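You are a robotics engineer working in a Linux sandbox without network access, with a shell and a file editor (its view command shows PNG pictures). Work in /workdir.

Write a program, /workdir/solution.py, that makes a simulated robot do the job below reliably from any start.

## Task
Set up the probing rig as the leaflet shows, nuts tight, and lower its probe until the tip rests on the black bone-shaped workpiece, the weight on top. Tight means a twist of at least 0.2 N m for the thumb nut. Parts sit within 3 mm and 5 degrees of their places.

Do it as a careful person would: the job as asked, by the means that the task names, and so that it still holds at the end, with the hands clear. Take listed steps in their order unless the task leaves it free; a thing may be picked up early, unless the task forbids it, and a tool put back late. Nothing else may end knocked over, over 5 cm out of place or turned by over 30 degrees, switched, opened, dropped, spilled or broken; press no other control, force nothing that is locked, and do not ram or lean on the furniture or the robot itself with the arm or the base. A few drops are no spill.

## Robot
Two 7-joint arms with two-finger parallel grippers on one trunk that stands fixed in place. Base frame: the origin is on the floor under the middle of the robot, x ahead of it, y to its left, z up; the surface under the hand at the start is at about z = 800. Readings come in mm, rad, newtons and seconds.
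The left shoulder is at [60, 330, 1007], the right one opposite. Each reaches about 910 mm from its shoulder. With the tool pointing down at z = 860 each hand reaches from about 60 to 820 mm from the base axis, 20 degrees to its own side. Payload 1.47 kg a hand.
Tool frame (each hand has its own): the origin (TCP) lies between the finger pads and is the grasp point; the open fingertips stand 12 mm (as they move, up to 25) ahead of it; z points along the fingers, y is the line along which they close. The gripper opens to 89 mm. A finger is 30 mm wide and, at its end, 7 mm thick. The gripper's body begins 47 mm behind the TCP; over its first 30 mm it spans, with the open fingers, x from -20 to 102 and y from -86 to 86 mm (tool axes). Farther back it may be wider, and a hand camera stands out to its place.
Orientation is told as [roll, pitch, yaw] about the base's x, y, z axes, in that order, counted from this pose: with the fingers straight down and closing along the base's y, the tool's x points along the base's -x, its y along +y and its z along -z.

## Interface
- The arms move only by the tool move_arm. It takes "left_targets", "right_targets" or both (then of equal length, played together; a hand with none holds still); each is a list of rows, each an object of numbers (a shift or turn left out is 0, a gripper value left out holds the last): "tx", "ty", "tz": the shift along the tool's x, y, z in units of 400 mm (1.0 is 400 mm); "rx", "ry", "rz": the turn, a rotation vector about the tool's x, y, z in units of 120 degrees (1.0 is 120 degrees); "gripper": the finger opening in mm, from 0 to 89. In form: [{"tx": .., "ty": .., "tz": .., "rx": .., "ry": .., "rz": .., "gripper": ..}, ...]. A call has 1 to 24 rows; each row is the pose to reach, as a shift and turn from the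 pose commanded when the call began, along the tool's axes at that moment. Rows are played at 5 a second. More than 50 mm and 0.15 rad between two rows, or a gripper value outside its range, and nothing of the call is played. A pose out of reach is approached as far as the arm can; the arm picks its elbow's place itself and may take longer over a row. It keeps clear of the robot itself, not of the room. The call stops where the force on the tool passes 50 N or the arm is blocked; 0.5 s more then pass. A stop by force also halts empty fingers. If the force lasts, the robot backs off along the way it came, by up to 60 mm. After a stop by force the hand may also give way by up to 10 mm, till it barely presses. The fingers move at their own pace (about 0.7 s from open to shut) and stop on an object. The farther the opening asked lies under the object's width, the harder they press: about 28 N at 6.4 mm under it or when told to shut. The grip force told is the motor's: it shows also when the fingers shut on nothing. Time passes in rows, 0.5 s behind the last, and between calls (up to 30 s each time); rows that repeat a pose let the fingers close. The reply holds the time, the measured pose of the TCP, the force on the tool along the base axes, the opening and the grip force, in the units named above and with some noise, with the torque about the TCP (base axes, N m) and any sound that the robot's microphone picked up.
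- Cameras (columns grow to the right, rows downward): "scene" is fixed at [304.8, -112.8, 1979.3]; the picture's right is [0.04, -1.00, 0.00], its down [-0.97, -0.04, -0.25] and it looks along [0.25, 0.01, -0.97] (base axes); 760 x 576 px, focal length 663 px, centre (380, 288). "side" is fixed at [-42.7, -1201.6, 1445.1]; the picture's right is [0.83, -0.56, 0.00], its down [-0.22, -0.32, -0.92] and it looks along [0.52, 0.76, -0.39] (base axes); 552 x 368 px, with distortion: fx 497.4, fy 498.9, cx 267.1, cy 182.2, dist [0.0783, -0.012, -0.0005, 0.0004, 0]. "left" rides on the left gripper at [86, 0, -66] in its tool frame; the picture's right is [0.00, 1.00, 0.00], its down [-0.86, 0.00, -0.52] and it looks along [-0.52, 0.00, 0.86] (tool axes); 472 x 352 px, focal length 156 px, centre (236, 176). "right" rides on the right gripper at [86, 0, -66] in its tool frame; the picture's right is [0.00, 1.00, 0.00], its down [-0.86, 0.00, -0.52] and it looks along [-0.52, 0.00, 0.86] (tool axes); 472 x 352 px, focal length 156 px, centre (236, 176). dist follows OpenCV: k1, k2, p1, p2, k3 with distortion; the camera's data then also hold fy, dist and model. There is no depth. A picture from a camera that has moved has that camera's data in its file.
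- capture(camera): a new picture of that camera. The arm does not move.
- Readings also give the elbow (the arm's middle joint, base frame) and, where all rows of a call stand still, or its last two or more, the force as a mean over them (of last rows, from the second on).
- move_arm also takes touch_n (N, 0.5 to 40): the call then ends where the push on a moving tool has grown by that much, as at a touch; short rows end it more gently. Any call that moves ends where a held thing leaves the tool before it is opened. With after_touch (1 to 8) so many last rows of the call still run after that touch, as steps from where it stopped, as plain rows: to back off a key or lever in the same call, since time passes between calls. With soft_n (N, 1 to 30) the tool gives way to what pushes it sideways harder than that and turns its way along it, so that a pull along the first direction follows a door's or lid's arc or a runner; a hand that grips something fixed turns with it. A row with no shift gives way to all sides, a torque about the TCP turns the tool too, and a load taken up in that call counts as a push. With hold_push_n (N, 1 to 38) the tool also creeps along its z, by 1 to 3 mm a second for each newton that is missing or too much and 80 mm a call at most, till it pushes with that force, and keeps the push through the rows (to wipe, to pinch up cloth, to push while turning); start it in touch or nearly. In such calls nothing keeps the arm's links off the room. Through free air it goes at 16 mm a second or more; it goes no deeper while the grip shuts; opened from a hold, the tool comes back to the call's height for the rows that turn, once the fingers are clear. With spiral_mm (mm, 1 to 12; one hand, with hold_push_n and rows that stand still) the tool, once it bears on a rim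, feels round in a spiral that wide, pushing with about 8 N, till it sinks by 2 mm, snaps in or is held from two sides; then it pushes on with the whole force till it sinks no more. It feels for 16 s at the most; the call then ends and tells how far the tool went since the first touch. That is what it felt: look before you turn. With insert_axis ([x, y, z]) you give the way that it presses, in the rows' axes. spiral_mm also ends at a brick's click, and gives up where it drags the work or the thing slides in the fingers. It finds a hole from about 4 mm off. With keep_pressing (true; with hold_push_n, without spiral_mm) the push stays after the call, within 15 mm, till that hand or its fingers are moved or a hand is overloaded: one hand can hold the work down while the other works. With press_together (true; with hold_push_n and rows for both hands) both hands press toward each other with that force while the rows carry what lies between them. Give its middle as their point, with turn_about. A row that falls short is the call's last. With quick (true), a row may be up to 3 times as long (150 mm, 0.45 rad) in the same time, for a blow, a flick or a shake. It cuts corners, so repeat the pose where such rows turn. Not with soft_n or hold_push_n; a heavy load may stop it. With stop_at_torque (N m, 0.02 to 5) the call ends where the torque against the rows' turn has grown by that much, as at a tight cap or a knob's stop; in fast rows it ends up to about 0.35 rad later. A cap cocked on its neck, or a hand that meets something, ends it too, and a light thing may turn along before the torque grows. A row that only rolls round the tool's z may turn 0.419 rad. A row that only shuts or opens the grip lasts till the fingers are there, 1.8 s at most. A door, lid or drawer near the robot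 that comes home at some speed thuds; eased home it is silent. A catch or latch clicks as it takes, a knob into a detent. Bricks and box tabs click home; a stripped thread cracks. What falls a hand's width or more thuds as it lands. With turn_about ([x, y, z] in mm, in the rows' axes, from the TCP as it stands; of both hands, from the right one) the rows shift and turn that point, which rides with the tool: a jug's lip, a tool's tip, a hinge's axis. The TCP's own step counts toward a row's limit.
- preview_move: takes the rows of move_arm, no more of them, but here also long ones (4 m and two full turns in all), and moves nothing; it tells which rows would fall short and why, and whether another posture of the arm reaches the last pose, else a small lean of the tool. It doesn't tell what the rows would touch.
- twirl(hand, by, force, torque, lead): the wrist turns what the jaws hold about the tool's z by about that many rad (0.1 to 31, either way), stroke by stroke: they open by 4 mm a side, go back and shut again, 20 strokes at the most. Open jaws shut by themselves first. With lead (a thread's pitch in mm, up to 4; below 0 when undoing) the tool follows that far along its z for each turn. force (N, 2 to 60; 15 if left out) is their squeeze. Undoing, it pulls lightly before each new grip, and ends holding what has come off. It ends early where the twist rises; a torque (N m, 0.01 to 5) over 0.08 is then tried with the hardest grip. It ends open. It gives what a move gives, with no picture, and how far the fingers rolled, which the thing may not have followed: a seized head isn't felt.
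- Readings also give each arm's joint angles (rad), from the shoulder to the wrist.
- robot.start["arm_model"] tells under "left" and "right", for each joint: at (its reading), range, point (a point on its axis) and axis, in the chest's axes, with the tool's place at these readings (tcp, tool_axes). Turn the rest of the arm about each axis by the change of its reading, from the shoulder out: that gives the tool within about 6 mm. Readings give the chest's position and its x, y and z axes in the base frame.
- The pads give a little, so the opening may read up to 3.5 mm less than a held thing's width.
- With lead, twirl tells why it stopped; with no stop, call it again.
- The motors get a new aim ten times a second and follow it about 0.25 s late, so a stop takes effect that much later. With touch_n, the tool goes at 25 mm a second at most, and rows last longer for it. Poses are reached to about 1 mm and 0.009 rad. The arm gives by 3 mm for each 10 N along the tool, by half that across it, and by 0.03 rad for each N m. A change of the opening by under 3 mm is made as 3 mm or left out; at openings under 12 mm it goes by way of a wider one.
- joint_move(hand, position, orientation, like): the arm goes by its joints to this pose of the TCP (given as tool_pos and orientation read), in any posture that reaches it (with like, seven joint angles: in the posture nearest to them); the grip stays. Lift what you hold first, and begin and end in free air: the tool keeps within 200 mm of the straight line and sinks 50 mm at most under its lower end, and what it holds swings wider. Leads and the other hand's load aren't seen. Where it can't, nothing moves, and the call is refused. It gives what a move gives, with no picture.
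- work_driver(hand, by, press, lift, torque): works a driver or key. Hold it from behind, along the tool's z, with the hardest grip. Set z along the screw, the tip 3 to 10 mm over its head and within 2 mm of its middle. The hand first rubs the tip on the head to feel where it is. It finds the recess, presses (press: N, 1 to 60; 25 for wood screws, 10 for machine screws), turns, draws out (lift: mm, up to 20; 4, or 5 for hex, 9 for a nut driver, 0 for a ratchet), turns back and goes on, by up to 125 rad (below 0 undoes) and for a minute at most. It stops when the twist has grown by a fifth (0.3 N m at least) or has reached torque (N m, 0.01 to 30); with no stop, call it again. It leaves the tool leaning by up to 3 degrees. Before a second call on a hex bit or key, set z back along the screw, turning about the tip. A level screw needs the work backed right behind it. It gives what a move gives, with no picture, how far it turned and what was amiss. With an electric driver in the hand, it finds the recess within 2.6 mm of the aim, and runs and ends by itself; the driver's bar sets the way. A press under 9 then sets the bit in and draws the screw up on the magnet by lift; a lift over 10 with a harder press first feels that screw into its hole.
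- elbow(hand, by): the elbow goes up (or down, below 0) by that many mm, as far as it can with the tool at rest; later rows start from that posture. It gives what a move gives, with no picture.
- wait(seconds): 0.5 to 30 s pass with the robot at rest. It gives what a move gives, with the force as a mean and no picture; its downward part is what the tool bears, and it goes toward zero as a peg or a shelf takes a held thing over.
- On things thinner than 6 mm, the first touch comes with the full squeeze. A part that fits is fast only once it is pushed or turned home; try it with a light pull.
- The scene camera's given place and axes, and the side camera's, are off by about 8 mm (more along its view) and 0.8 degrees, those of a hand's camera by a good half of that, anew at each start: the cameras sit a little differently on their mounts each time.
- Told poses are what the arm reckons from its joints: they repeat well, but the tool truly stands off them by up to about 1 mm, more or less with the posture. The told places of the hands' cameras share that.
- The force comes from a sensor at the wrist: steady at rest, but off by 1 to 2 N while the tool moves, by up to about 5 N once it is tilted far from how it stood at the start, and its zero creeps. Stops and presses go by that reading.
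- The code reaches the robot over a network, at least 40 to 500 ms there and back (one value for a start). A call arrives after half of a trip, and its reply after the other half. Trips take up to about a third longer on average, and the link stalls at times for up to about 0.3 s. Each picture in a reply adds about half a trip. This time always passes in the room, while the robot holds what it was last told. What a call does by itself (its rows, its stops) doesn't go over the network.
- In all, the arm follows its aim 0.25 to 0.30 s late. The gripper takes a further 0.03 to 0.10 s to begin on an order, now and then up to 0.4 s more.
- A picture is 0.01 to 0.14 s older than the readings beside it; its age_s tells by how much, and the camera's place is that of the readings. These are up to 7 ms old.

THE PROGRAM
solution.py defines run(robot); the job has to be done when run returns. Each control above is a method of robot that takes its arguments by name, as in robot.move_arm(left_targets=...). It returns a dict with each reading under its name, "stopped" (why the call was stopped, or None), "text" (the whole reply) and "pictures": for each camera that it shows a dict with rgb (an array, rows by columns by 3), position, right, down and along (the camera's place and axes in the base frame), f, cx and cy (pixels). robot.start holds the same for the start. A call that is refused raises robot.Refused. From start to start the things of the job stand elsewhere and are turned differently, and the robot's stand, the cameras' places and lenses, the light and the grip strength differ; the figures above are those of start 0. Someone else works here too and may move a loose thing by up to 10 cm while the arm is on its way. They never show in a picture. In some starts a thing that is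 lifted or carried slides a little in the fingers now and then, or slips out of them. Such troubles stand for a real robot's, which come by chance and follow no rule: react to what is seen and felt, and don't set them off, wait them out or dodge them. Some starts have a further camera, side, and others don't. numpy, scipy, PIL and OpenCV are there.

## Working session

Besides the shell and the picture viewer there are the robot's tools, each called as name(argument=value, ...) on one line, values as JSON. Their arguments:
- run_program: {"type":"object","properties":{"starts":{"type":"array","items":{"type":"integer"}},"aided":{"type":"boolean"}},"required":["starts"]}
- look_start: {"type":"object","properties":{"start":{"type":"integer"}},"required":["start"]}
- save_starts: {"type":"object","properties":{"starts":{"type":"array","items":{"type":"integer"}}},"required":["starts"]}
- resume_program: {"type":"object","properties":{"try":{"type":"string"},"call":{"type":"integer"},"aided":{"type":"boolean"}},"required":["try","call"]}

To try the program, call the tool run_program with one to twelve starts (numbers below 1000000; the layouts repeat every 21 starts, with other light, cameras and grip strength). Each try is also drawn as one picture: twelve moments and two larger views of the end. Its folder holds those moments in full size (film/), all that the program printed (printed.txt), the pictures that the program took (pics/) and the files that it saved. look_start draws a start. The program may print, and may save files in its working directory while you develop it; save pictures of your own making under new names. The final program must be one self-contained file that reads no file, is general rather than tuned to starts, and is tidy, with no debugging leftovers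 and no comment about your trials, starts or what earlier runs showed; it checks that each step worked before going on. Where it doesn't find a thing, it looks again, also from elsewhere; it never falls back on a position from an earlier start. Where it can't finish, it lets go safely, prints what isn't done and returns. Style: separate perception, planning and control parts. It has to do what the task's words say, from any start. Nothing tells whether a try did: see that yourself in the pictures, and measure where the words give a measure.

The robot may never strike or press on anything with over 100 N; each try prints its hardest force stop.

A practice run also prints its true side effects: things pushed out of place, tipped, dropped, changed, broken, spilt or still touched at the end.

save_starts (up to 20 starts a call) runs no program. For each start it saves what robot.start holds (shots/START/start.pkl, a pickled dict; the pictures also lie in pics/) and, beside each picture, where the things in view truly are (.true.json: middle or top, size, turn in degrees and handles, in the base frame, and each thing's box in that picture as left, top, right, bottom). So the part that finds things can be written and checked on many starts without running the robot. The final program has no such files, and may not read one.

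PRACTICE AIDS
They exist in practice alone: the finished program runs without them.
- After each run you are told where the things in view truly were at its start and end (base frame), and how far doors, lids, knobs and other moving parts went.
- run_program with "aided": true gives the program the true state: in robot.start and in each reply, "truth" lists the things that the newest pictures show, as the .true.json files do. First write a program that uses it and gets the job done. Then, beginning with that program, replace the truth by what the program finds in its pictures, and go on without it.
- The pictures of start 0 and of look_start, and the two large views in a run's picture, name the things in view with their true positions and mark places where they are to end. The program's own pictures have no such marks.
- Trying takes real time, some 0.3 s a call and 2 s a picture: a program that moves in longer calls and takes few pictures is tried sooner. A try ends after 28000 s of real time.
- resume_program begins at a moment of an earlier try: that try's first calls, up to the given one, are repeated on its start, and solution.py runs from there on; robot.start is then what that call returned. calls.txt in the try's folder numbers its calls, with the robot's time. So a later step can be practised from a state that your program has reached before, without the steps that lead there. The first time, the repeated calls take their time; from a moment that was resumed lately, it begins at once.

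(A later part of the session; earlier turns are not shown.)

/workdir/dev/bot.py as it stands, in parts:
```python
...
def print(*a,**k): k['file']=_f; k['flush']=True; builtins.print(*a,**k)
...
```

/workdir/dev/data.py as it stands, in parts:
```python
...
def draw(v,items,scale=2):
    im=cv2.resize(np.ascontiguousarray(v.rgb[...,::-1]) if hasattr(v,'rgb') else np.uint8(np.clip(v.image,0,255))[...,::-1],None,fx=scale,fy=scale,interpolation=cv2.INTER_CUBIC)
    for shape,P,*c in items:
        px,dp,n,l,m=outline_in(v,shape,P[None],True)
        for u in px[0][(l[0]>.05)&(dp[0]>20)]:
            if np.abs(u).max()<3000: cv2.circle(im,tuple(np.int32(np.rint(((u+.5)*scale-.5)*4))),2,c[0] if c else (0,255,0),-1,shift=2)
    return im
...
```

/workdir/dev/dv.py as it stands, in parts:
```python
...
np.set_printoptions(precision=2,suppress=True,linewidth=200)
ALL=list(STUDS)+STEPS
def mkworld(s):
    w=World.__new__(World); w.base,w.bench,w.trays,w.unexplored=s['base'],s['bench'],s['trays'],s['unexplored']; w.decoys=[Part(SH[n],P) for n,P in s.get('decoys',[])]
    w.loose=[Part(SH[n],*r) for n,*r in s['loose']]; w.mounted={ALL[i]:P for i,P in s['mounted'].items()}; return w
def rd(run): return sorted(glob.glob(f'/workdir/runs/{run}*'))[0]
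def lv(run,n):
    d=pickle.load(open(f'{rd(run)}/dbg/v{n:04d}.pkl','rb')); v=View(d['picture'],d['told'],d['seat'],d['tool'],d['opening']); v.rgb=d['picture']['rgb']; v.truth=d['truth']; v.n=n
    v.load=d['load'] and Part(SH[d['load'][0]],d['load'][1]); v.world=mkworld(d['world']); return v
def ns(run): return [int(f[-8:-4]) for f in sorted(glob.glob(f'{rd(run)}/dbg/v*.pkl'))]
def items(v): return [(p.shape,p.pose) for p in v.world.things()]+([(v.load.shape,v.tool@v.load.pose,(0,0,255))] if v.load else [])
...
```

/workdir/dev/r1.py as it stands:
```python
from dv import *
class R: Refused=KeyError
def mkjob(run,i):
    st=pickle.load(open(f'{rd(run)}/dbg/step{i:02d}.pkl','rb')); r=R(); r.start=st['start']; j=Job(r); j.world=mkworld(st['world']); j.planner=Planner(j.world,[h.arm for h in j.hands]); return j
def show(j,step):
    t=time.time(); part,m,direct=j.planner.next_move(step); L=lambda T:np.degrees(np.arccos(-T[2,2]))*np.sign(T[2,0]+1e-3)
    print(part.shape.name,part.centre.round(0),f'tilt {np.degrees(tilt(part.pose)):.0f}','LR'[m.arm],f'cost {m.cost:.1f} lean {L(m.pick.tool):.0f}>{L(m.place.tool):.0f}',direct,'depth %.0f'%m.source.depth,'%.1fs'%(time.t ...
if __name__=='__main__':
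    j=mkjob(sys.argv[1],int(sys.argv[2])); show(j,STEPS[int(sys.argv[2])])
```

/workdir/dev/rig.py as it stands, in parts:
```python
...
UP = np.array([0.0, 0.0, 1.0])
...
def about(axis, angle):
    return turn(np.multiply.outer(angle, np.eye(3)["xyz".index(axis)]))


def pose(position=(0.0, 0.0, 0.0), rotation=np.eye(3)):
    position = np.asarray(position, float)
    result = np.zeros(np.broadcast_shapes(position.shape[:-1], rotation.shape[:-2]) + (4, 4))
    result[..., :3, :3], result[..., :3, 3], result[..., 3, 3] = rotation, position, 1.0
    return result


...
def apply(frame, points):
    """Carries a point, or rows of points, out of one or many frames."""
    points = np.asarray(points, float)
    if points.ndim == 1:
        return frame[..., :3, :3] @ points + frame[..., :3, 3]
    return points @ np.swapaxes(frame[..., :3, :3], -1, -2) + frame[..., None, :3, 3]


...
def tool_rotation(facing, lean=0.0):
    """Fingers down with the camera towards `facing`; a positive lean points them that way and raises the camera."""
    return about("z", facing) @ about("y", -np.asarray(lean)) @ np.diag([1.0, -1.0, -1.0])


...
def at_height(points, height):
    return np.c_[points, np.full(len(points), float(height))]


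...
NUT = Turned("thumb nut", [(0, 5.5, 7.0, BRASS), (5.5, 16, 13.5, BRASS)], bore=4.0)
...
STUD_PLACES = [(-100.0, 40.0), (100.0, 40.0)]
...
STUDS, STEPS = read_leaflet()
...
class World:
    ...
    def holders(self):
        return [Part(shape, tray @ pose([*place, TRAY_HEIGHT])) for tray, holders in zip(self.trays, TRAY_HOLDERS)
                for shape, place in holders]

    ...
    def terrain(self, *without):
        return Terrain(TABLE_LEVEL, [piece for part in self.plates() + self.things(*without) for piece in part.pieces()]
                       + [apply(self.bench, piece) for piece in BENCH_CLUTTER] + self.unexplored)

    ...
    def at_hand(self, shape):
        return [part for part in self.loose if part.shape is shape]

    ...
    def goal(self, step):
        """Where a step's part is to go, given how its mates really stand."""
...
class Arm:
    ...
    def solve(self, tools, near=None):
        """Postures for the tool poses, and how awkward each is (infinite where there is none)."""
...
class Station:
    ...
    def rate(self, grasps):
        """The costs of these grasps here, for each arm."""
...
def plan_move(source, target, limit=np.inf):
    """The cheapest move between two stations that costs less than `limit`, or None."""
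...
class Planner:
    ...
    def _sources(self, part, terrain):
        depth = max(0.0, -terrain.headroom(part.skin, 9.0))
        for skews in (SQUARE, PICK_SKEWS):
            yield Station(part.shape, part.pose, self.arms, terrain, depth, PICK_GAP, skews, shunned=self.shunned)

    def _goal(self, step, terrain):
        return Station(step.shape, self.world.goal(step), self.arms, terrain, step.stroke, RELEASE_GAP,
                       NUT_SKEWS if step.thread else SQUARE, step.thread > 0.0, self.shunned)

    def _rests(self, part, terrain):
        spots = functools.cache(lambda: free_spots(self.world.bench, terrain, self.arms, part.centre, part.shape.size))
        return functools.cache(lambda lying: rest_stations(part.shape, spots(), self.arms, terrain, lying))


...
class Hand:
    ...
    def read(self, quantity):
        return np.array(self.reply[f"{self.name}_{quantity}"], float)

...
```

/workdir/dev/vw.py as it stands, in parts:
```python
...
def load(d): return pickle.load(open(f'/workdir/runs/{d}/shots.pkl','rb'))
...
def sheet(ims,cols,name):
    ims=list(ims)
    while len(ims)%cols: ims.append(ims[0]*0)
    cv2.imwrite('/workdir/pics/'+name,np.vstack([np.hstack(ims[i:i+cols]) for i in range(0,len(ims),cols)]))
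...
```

View /workdir/pics/a.png

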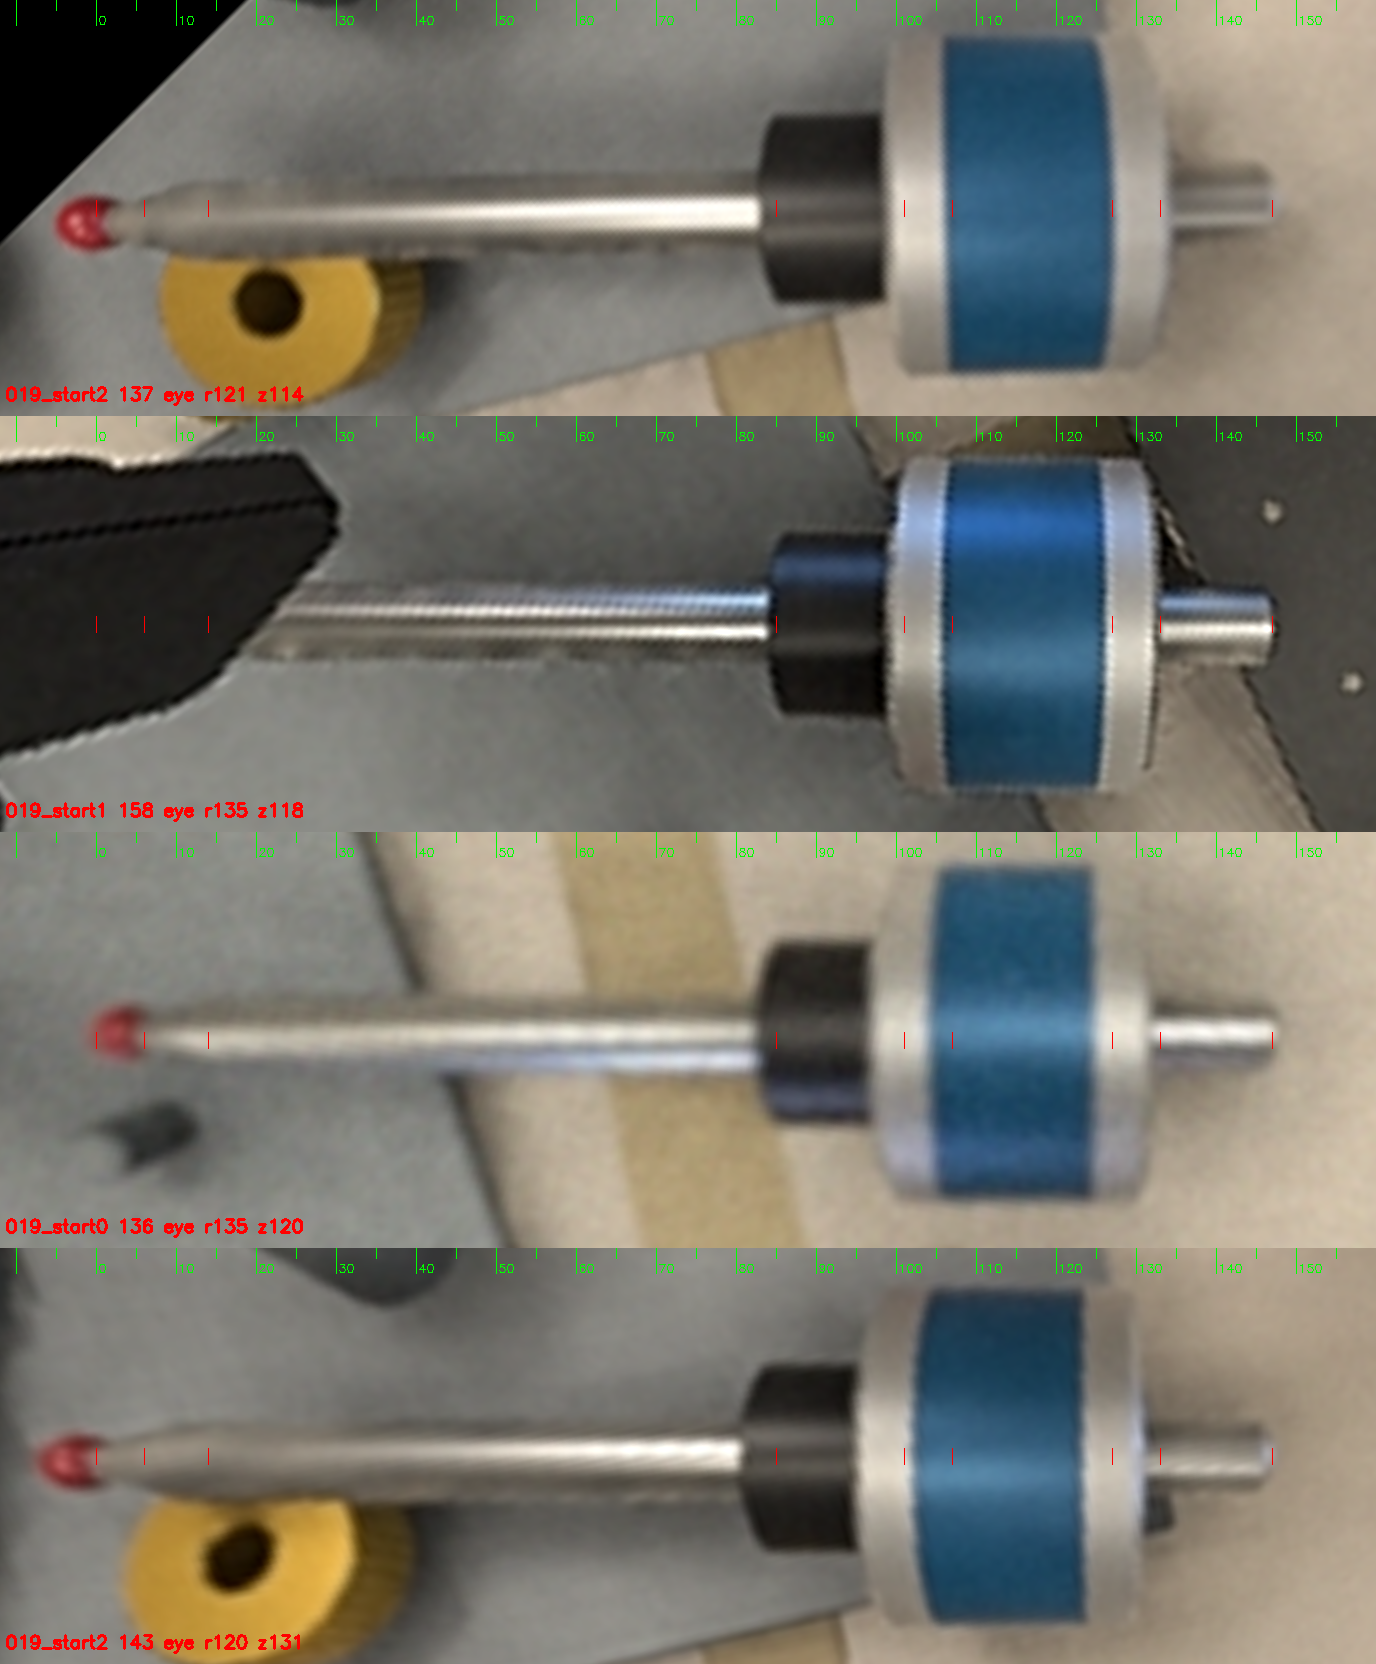

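```bash
cd /workdir && python3 lg.py 019_start3 689 800 | cut -c1-190 | grep -v "fit follow_part [a-su-z]" | head -50; python3 - <<'EOF'
import sys; sys.path.insert(0,'/workdir/dev')
from dv import *
ims=[]
for n in (694,):
    v=lv('019_start3',n); ims.append(draw(v,items(v),1.5))
v=lv('019_start2',636); ims.append(draw(v,items(v),1.5))
sheet(ims,2,'a.png')
EOF
grep REVIEW runs/019_start2/log.txt | tail -3 | cut -c1-250; ls runs/019_start2/dbg | grep v06 | tr '\n' ' '
```

```text
##### runs/019_start3
689 r m 4 t12.0 at [441.2 33.4 961.6] err [-0.4 0 -0.3] [-0 2 0] F [0.9 0.2 1.2] w0.0 
689 === STEP 13 thumb nut
689 PLAN thumb nut [611 -275 814] tilt 0 sup 0.65 R cost 3.8 grasp 0.55 lean 0>3 direct [643 65 902] 0
690 r m 2 at [441.2 33.3 961.4] err [-0.4 -0.1 -0.5] [-0 2 0] F [1 0.2 1] w38.9 
694 fit follow_part thumb sup 0.08 seen 153 moved [-0.9 -0.5 0] [0 -0 -1] 
694 SETBACK the thumb nut is not where it was
695 r m 8 t12.0 at [610.4 -274.9 923.3] err [-0.4 0.2 0.3] [-0 -2 -2] F [0.6 0.7 1] w38.9 
711 REVIEW [611 -275 821] 150.0 5 views; new: prob [528 -161 923] t0 0.46 TRUTH [-2.3 1 0.5] tilt 0.0/3; guid [598 -312 819] t0 0.72 TRUTH [-0 -0.1 -0.5] tilt 0.0/0; thum [554 -224 814] t0 0
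722 REVIEW [528 -161 923] 35.0 3 views; new: lacking ['prob']
722 PLAN thumb nut [554 -224 814] tilt 0 sup 0.69 R cost 3.8 grasp 0.55 lean 0>3 direct [643 65 902] 0
723 r m 2 at [530.8 -205.5 980.8] err [-0.3 -0.1 0.1] [-3 2 -1] F [0.9 0.7 0.9] w38.9 
726 fit follow_part thumb sup 0.72 seen 142 moved [0 0.1 -0.1] [0 -0 -0] 
727 r m 11 t8.0 at [556.7 -227.8 901] err [2.3 -4.1 49] [66 -46 39] F [1.2 -0.2 1.6] w38.9 STOP touch 
727 SETBACK the hand met something on its way
728 r m 5 t12.0 at [555.9 -226.8 924.9] err [-0.8 1 -0.1] [-8 3 -4] F [1 0.3 0.9] w38.9 
744 fit _fit_base base p sup 0.53 seen 2000 moved [-1.2 0.1 -0] [0 -0 0] TRUTH [-0.8 -0.2] yaw 7.47/7.0
744 fit follow_part thumb sup 0.33 seen 613 moved [0.9 -0 -0.1] [-0 0 1] 
744 REVIEW [557 -228 821] 150.0 5 views; new: thum [538 -222 814] t0 0.51 ; lacking ['prob']
744 PLAN thumb nut [538 -222 814] tilt 0 sup 0.51 R cost 3.7 grasp 0.55 lean 0>3 direct [642 65 902] 0
745 r m 2 at [576.3 -254 930.8] err [0.4 0.1 -0.1] [1 1 -0] F [1.1 0.3 1] w38.9 
749 fit follow_part thumb sup 0.73 seen 146 moved [0.4 -0.1 -0.1] [0 -0 -0] 
750 r m 9 t8.0 at [541.9 -229.6 895.8] err [3 -7.3 43.8] [47 -12 1] F [0.3 0.1 1.2] w38.9 STOP touch 
750 SETBACK the hand met something on its way
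751 r m 5 t12.0 at [542.1 -229.3 919.9] err [0.2 0.3 0.1] [-7 -2 -0] F [0.8 0.4 1] w38.9 
767 fit _fit_base base p sup 0.52 seen 2032 moved [0 -0.1 -0] [-0 0 2] TRUTH [-0.8 -0.2] yaw 7.56/7.0
767 fit follow_part thumb sup 0.42 seen 616 moved [-2.1 1.2 -0] [-0 0 -3] 
767 REVIEW [542 -230 821] 150.0 5 views; new: prob [513 -155 923] t0 0.44 TRUTH [-1 1.5 0.5] tilt 0.0/3; guid [571 -312 819] t0 0.57 TRUTH [-0.3 0.1 -0.5] tilt 0.0/0; thum [533 -220 814] t0 
779 REVIEW [513 -155 923] 35.0 3 views; new: lacking ['prob']
779 PLAN thumb nut [533 -220 814] tilt 0 sup 0.53 R cost 3.7 grasp 0.55 lean 0>3 direct [642 66 902] 0
780 r m 2 at [518.1 -198.7 980.6] err [0.7 0.2 -0.1] [-0 -0 2] F [1 0.9 1.4] w38.9 
783 fit follow_part thumb sup 0.72 seen 142 moved [-0.1 -0 -0.1] [0 -0 -0] 
784 r m 10 t8.0 at [536.2 -222.4 900.3] err [3.2 -2.5 48.3] [65 -40 27] F [0.9 -0.2 1.4] w38.9 STOP touch 
784 SETBACK the hand met something on its way
785 r m 5 t12.0 at [536.2 -222.6 923.8] err [0 -0.2 -0.5] [-11 2 -5] F [1 0.6 1.2] w38.9 
[752 1317s c115] REVIEW [ 671. -216.  821.] 150.0 5 views; new: lacking []
[770 1347s c120] REVIEW [ 671. -216.  821.] 150.0 5 views; new: lacking []
[788 1378s c125] REVIEW [ 671. -216.  821.] 150.0 5 views; new: lacking []
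v0600.pkl v0623.pkl v0626.pkl v0629.pkl v0632.pkl v0635.pkl v0639.pkl v0642.pkl v0645.pkl v0650.pkl v0653.pkl v0656.pkl v0659.pkl v0662.pkl v0668.pkl v0671.pkl v0674.pkl v0677.pkl v0680.pkl v0686.pkl v0689.pkl v0692.pkl v0695.pkl v0698.pkl Traceback (most recent call last):
  File "<stdin>", line 6, in <module>
  File "/workdir/dev/dv.py", line 12, in lv
    d=pickle.load(open(f'{rd(run)}/dbg/v{n:04d}.pkl','rb')); v=View(d['picture'],d['told'],d['seat'],d['tool'],d['opening']); v.rgb=d['picture']['rgb']; v.truth=d['truth']; v.n=n
                  ~~~~^^^^^^^^^^^^^^^^^^^^^^^^^^^^^^^^^^^^
FileNotFoundError: [Errno 2] No such file or directory: '/workdir/runs/019_start2/dbg/v0636.pkl'
```

View /workdir/pics/a.png

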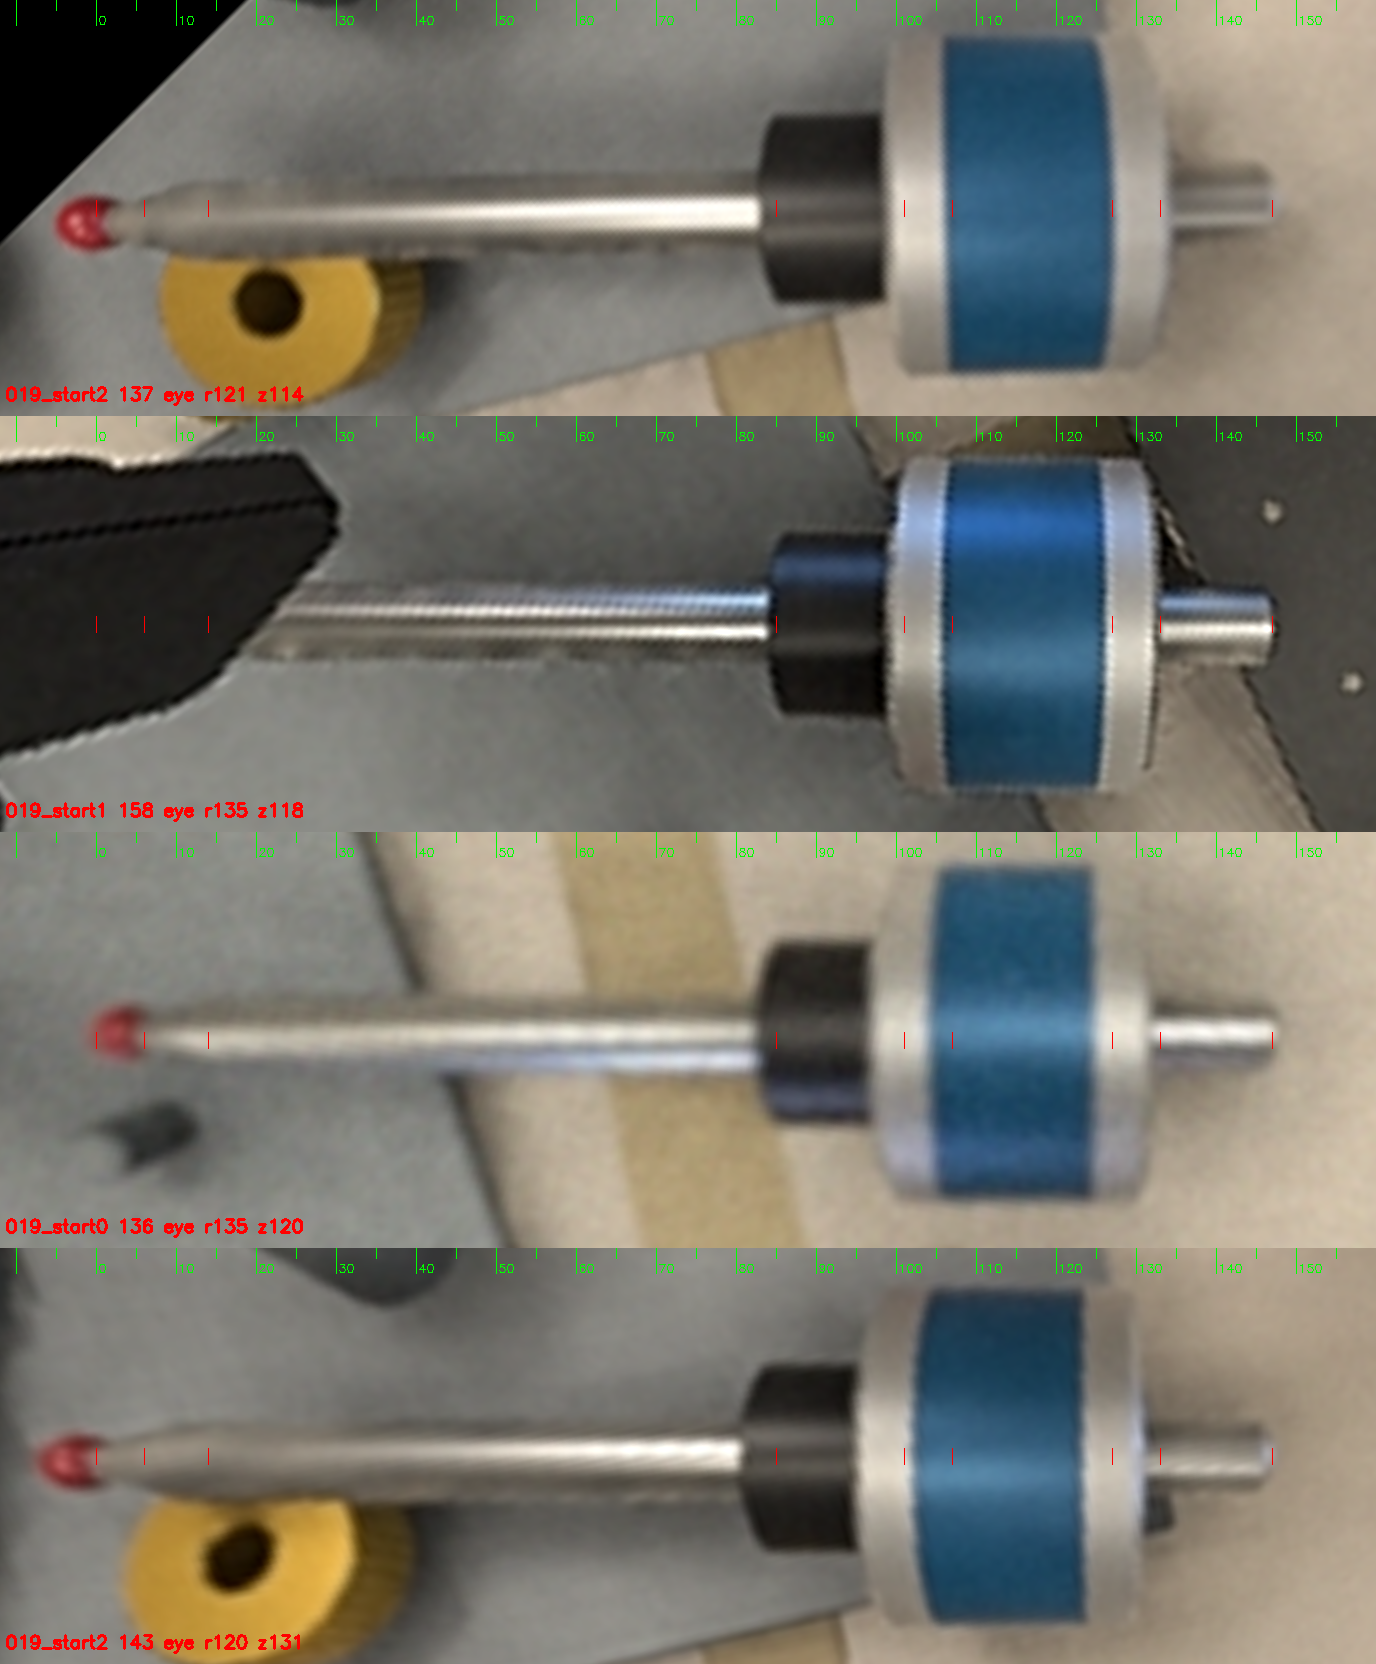

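```bash
cd /workdir/dev && python3 - <<'EOF'
s=open('dv.py').read()
s=s.replace("def lv(run,n):\n","def lv(run,n):\n    n=min(ns(run),key=lambda k:abs(k-n))\n")
s=s.replace("ALL=list(STUDS)+STEPS\n","ALL=list(STUDS)+STEPS\nif os.path.exists('/workdir/pics/a.png'): os.remove('/workdir/pics/a.png')\n")
open('dv.py','w').write(s)
EOF
python3 - <<'EOF'
from r1 import *
j=mkjob('019_start2',13); w=j.world; step=STEPS[13]
print(w.goal(step)[:3,3], [(p.shape.name,p.centre) for p in w.loose])
part=w.at_hand(NUT)[0]; T=w.terrain(part); g=j.planner._goal(step,T); G=g.grasps; ax=np.flatnonzero(G.axial)
print(G.tools[ax,2,3], G.costs[ax]); print('goal',g.rate(ax))
for s in j.planner._sources(part,T): print('src',s.rate(ax), np.isfinite(s.rate(np.arange(len(G.costs)))).sum(1))
# reach table: least lean needed
for name,arm in zip('LR',j.arms):
  P=w.goal(step)[:3,3]+[0,0,30]; d=P-arm.shoulder; f=np.arctan2(d[1],d[0]); print(name,np.hypot(*d[:2]))
  for dz in (0,22,45):
    print(dz,[ (l,round(float(arm.solve(pose(P+dz*UP,tool_rotation(f,np.radians(l)))[None])[1][0]),1)) for l in (0,2,3,4,6,8,10,12)])
EOF
cd ..; python3 - <<'EOF'
import sys; sys.path.insert(0,'dev')
from rig import *
import json,glob
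for k in range(21):
    T=[t for f in glob.glob(f'shots/{k}/*scene*.true.json')+glob.glob(f'shots/{k}/pics/*scene*.true.json') for t in (lambda x: x if isinstance(x,list) else x['things'])(json.load(open(f))) if 'base' in t['name']][0]
    B=pose([*T['centre'][:2],818],about('z',np.radians(T['yaw']))); S=apply(B,at_height(STUD_PLACES,0))
    print(k,T['centre'][:2],T['yaw'],[round(min(np.hypot(s[0]-60,s[1]-y) for y in(330,-330))) for s in S])
EOF
```

```text
[701.58 -44.76 902.  ] [('weight', array([ 563.61, -466.77,  813.  ])), ('guide bush', array([ 568.59, -284.77,  818.5 ])), ('thumb nut', array([ 671.15, -216.21,  814.  ]))]
[10.02 12.02 14.02 16.02 18.02 20.02 22.02 24.02 26.02 28.02 30.02 32.02 34.02] [1.26 0.77 0.57 0.47 0.43 0.42 0.42 0.42 0.42 0.46 0.55 0.75 1.16]
goal [[ inf  inf  inf  inf  inf  inf  inf  inf  inf  inf  inf  inf  inf]
 [ inf  inf  inf  inf  inf  inf  inf  inf  inf 3.24 3.08 3.12 3.16]]
src [[inf inf inf inf inf inf inf inf inf inf inf inf inf]
 [inf inf inf inf inf inf inf inf inf inf inf inf inf]] [ 4 21]
src [[inf inf inf inf inf inf inf inf inf inf inf inf inf]
 [inf inf inf inf inf inf inf inf inf inf inf inf inf]] [ 4 21]
0 [553.0, -60.0] 178.0 [633, 456]
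1 [560.0, 65.0] -90.0 [565, 615]
2 [595.0, -60.0] -14.0 [554, 702]
3 [549.0, 13.0] 7.0 [482, 641]
4 [483.0, 132.0] -9.0 [360, 556]
5 [536.0, 73.0] -90.0 [539, 598]
6 [660.0, -35.0] -90.0 [693, 669]
7 [624.0, 58.0] 177.0 [734, 555]
8 [459.0, -83.0] -157.0 [565, 365]
9 [660.0, 65.0] -90.0 [661, 705]
10 [578.0, -23.0] 180.0 [673, 496]
11 [459.0, 12.0] -21.0 [403, 597]
12 [501.0, 10.0] -169.0 [633, 450]
13 [577.0, 23.0] 2.0 [496, 670]
14 [660.0, 65.0] -90.0 [661, 705]
15 [570.0, 17.0] -169.0 [697, 509]
16 [660.0, -35.0] -90.0 [693, 669]
17 [571.0, 6.0] -83.0 [582, 613]
18 [535.0, -26.0] -92.0 [579, 550]
19 [512.0, 68.0] 100.0 [520, 430]
20 [670.0, 26.0] -87.0 [676, 704]Traceback (most recent call last):
  File "<stdin>", line 8, in <module>
AttributeError: 'Job' object has no attribute 'arms'
```

```bash
cd /workdir/dev && python3 - <<'EOF'
from r1 import *
j=mkjob('019_start2',13); w=j.world; step=STEPS[13]; arms=j.planner.arms
part=w.at_hand(NUT)[0]; T=w.terrain(part); g=j.planner._goal(step,T); G=g.grasps; ax=np.flatnonzero(G.axial)
print([(p.shape.name,p.centre) for p in w.holders()[6:]])
s=next(j.planner._sources(part,T)); print(s.depth)
for r in j.planner._rests(part,T)(False): 
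    a,b=plan_move(s,r),plan_move(r,g); print(r.frame[:3,3],a and a.cost,b and b.cost, r.rate(ax))
arm=arms[1]
for D in (660,675,690,705,720,735):
  P=arm.shoulder*[1,1,0]+[D*.92,D*.392,932]; f=.403; print(D)
  for dz in (0,22,45):
    print('  ',dz,[ (l,round(float(arm.solve(pose(P+dz*UP,tool_rotation(f,np.radians(l)))[None])[1][0]),1)) for l in (0,2,3,4,6,8,10,12)])
EOF
grep -E "FOUND|REVIEW" ../runs/019_start2/log.txt | head -8 | cut -c1-600
```

```text
[('tube', array([ 660.27, -264.77,  827.  ])), ('peg', array([ 659.83, -374.77,  812.  ])), ('peg', array([ 659.59, -434.77,  812.  ])), ('peg', array([ 589.93, -349.49,  812.  ])), ('rest', array([ 734.73, -400.07,  811.  ])), ('rest', array([ 735.25, -270.07,  811.  ]))]
0.0
[ 430.84 -228.77  800.  ] None 3.627806652097463 [[inf inf inf inf inf inf inf inf 0.2 0.  0.  0.  0. ]
 [inf inf inf inf inf inf inf inf 0.2 0.  0.  0.  0. ]]
[ 430.92 -543.77  800.  ] None 3.627589546432124 [[inf inf inf inf inf inf inf inf inf inf inf inf inf]
 [inf inf inf inf inf inf inf inf 0.2 0.  0.  0.  0. ]]
[ 430.87 -348.77  800.  ] None 3.6305909962341856 [[inf inf inf inf inf inf inf inf inf inf inf inf inf]
 [inf inf inf inf inf inf inf inf 0.2 0.  0.  0.  0. ]]
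660
   0 [(0, 0.0), (2, 0.0), (3, 0.0), (4, 0.0), (6, 0.0), (8, 0.0), (10, 0.0), (12, 0.0)]
   22 [(0, 0.0), (2, 0.0), (3, 0.0), (4, 0.0), (6, 0.0), (8, 0.0), (10, 0.0), (12, 0.0)]
   45 [(0, 0.4), (2, 0.0), (3, 0.0), (4, 0.0), (6, 0.0), (8, 0.0), (10, 0.0), (12, 0.0)]
675
   0 [(0, 0.4), (2, 0.0), (3, 0.0), (4, 0.0), (6, 0.0), (8, 0.0), (10, 0.0), (12, 0.0)]
   22 [(0, 0.8), (2, 0.3), (3, 0.0), (4, 0.0), (6, 0.0), (8, 0.0), (10, 0.0), (12, 0.0)]
   45 [(0, 1.3), (2, 0.7), (3, 0.4), (4, 0.2), (6, 0.0), (8, 0.0), (10, 0.0), (12, 0.0)]
690
   0 [(0, 1.4), (2, 0.7), (3, 0.5), (4, 0.2), (6, 0.0), (8, 0.0), (10, 0.0), (12, 0.0)]
   22 [(0, 2.0), (2, 1.2), (3, 0.8), (4, 0.6), (6, 0.1), (8, 0.0), (10, 0.0), (12, 0.0)]
   45 [(0, inf), (2, 1.8), (3, 1.4), (4, 1.0), (6, 0.5), (8, 0.0), (10, 0.0), (12, 0.0)]
705
   0 [(0, inf), (2, 1.9), (3, 1.5), (4, 1.1), (6, 0.5), (8, 0.1), (10, 0.0), (12, 0.0)]
   22 [(0, inf), (2, inf), (3, 2.1), (4, 1.6), (6, 0.9), (8, 0.4), (10, 0.0), (12, 0.0)]
   45 [(0, inf), (2, inf), (3, inf), (4, inf), (6, 1.4), (8, 0.8), (10, 0.3), (12, 0.0)]
720
   0 [(0, inf), (2, inf), (3, inf), (4, inf), (6, 1.6), (8, 0.9), (10, 0.3), (12, 0.0)]
   22 [(0, inf), (2, inf), (3, inf), (4, inf), (6, 2.2), (8, 1.3), (10, 0.7), (12, 0.2)]
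   45 [(0, inf), (2, inf), (3, inf), (4, inf), (6, inf), (8, 2.0), (10, 1.1), (12, 0.6)]
735
   0 [(0, inf), (2, inf), (3, inf), (4, inf), (6, inf), (8, 2.2), (10, 1.3), (12, 0.7)]
   22 [(0, inf), (2, inf), (3, inf), (4, inf), (6, inf), (8, inf), (10, 1.8), (12, 1.1)]
   45 [(0, inf), (2, inf), (3, inf), (4, inf), (6, inf), (8, inf), (10, inf), (12, 1.6)]
[117 195s c42] FOUND bone [670 395 819] t0 0.72; bowe [724 124 819] t13 0.71; roun [615 188 819] t0 0.70; datu [631 321 834] t0 0.62; dowe [541 302 821] t0 0.76; dowe [682 286 827] t0 0.69; dowe [569 246 827] t0 0.66; dowe [732 278 827] t0 0.65; dowe [732 212 827] t0 0.62; prob [ 574 -204  828] t88 0.48; brid [ 735 -335  821] t0 0.74; weig [ 564 -467  813] t0 0.63; guid [ 569 -285  819] t0 0.58; thum [ 689 -332  814] t0 0.59; thum [ 674 -216  813] t53 0.37; colu [ 571 -375  842] t0 0.65; colu [ 658 -285  842] t0 0.60; lacking []
[131 241s c44] REVIEW [ 674. -216.  813.] 35.0 3 views; new: thum [ 671. -216.  814.] t180 0.46 ; lacking []
[143 261s c47] REVIEW [ 574. -204.  828.] 35.0 3 views; new: lacking ['prob']
[154 281s c47] REVIEW [724. 124. 819.] 35.0 3 views; new: bowe [724. 123. 819.] t11 0.70 TRUTH [1.  1.1 0.1] tilt 11.4/13; lacking ['prob']
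[595 1040s c73] REVIEW [507.   4. 833.] 150.0 5 views; new: lacking ['prob']
[635 1106s c81] REVIEW [ 671. -216.  821.] 150.0 5 views; new: prob [ 573. -204.  821.] t93 0.48 TRUTH [-1.5 -0.2 -3.6] tilt 92.8/90; lacking []
[645 1128s c84] REVIEW [ 573. -204.  821.] 35.0 3 views; new: prob [ 574. -205.  827.] t89 0.44 TRUTH [ 0.4  0.2 -0.6] tilt 88.8/90; lacking []
[662 1160s c89] REVIEW [ 671. -216.  821.] 150.0 5 views; new: lacking []
```

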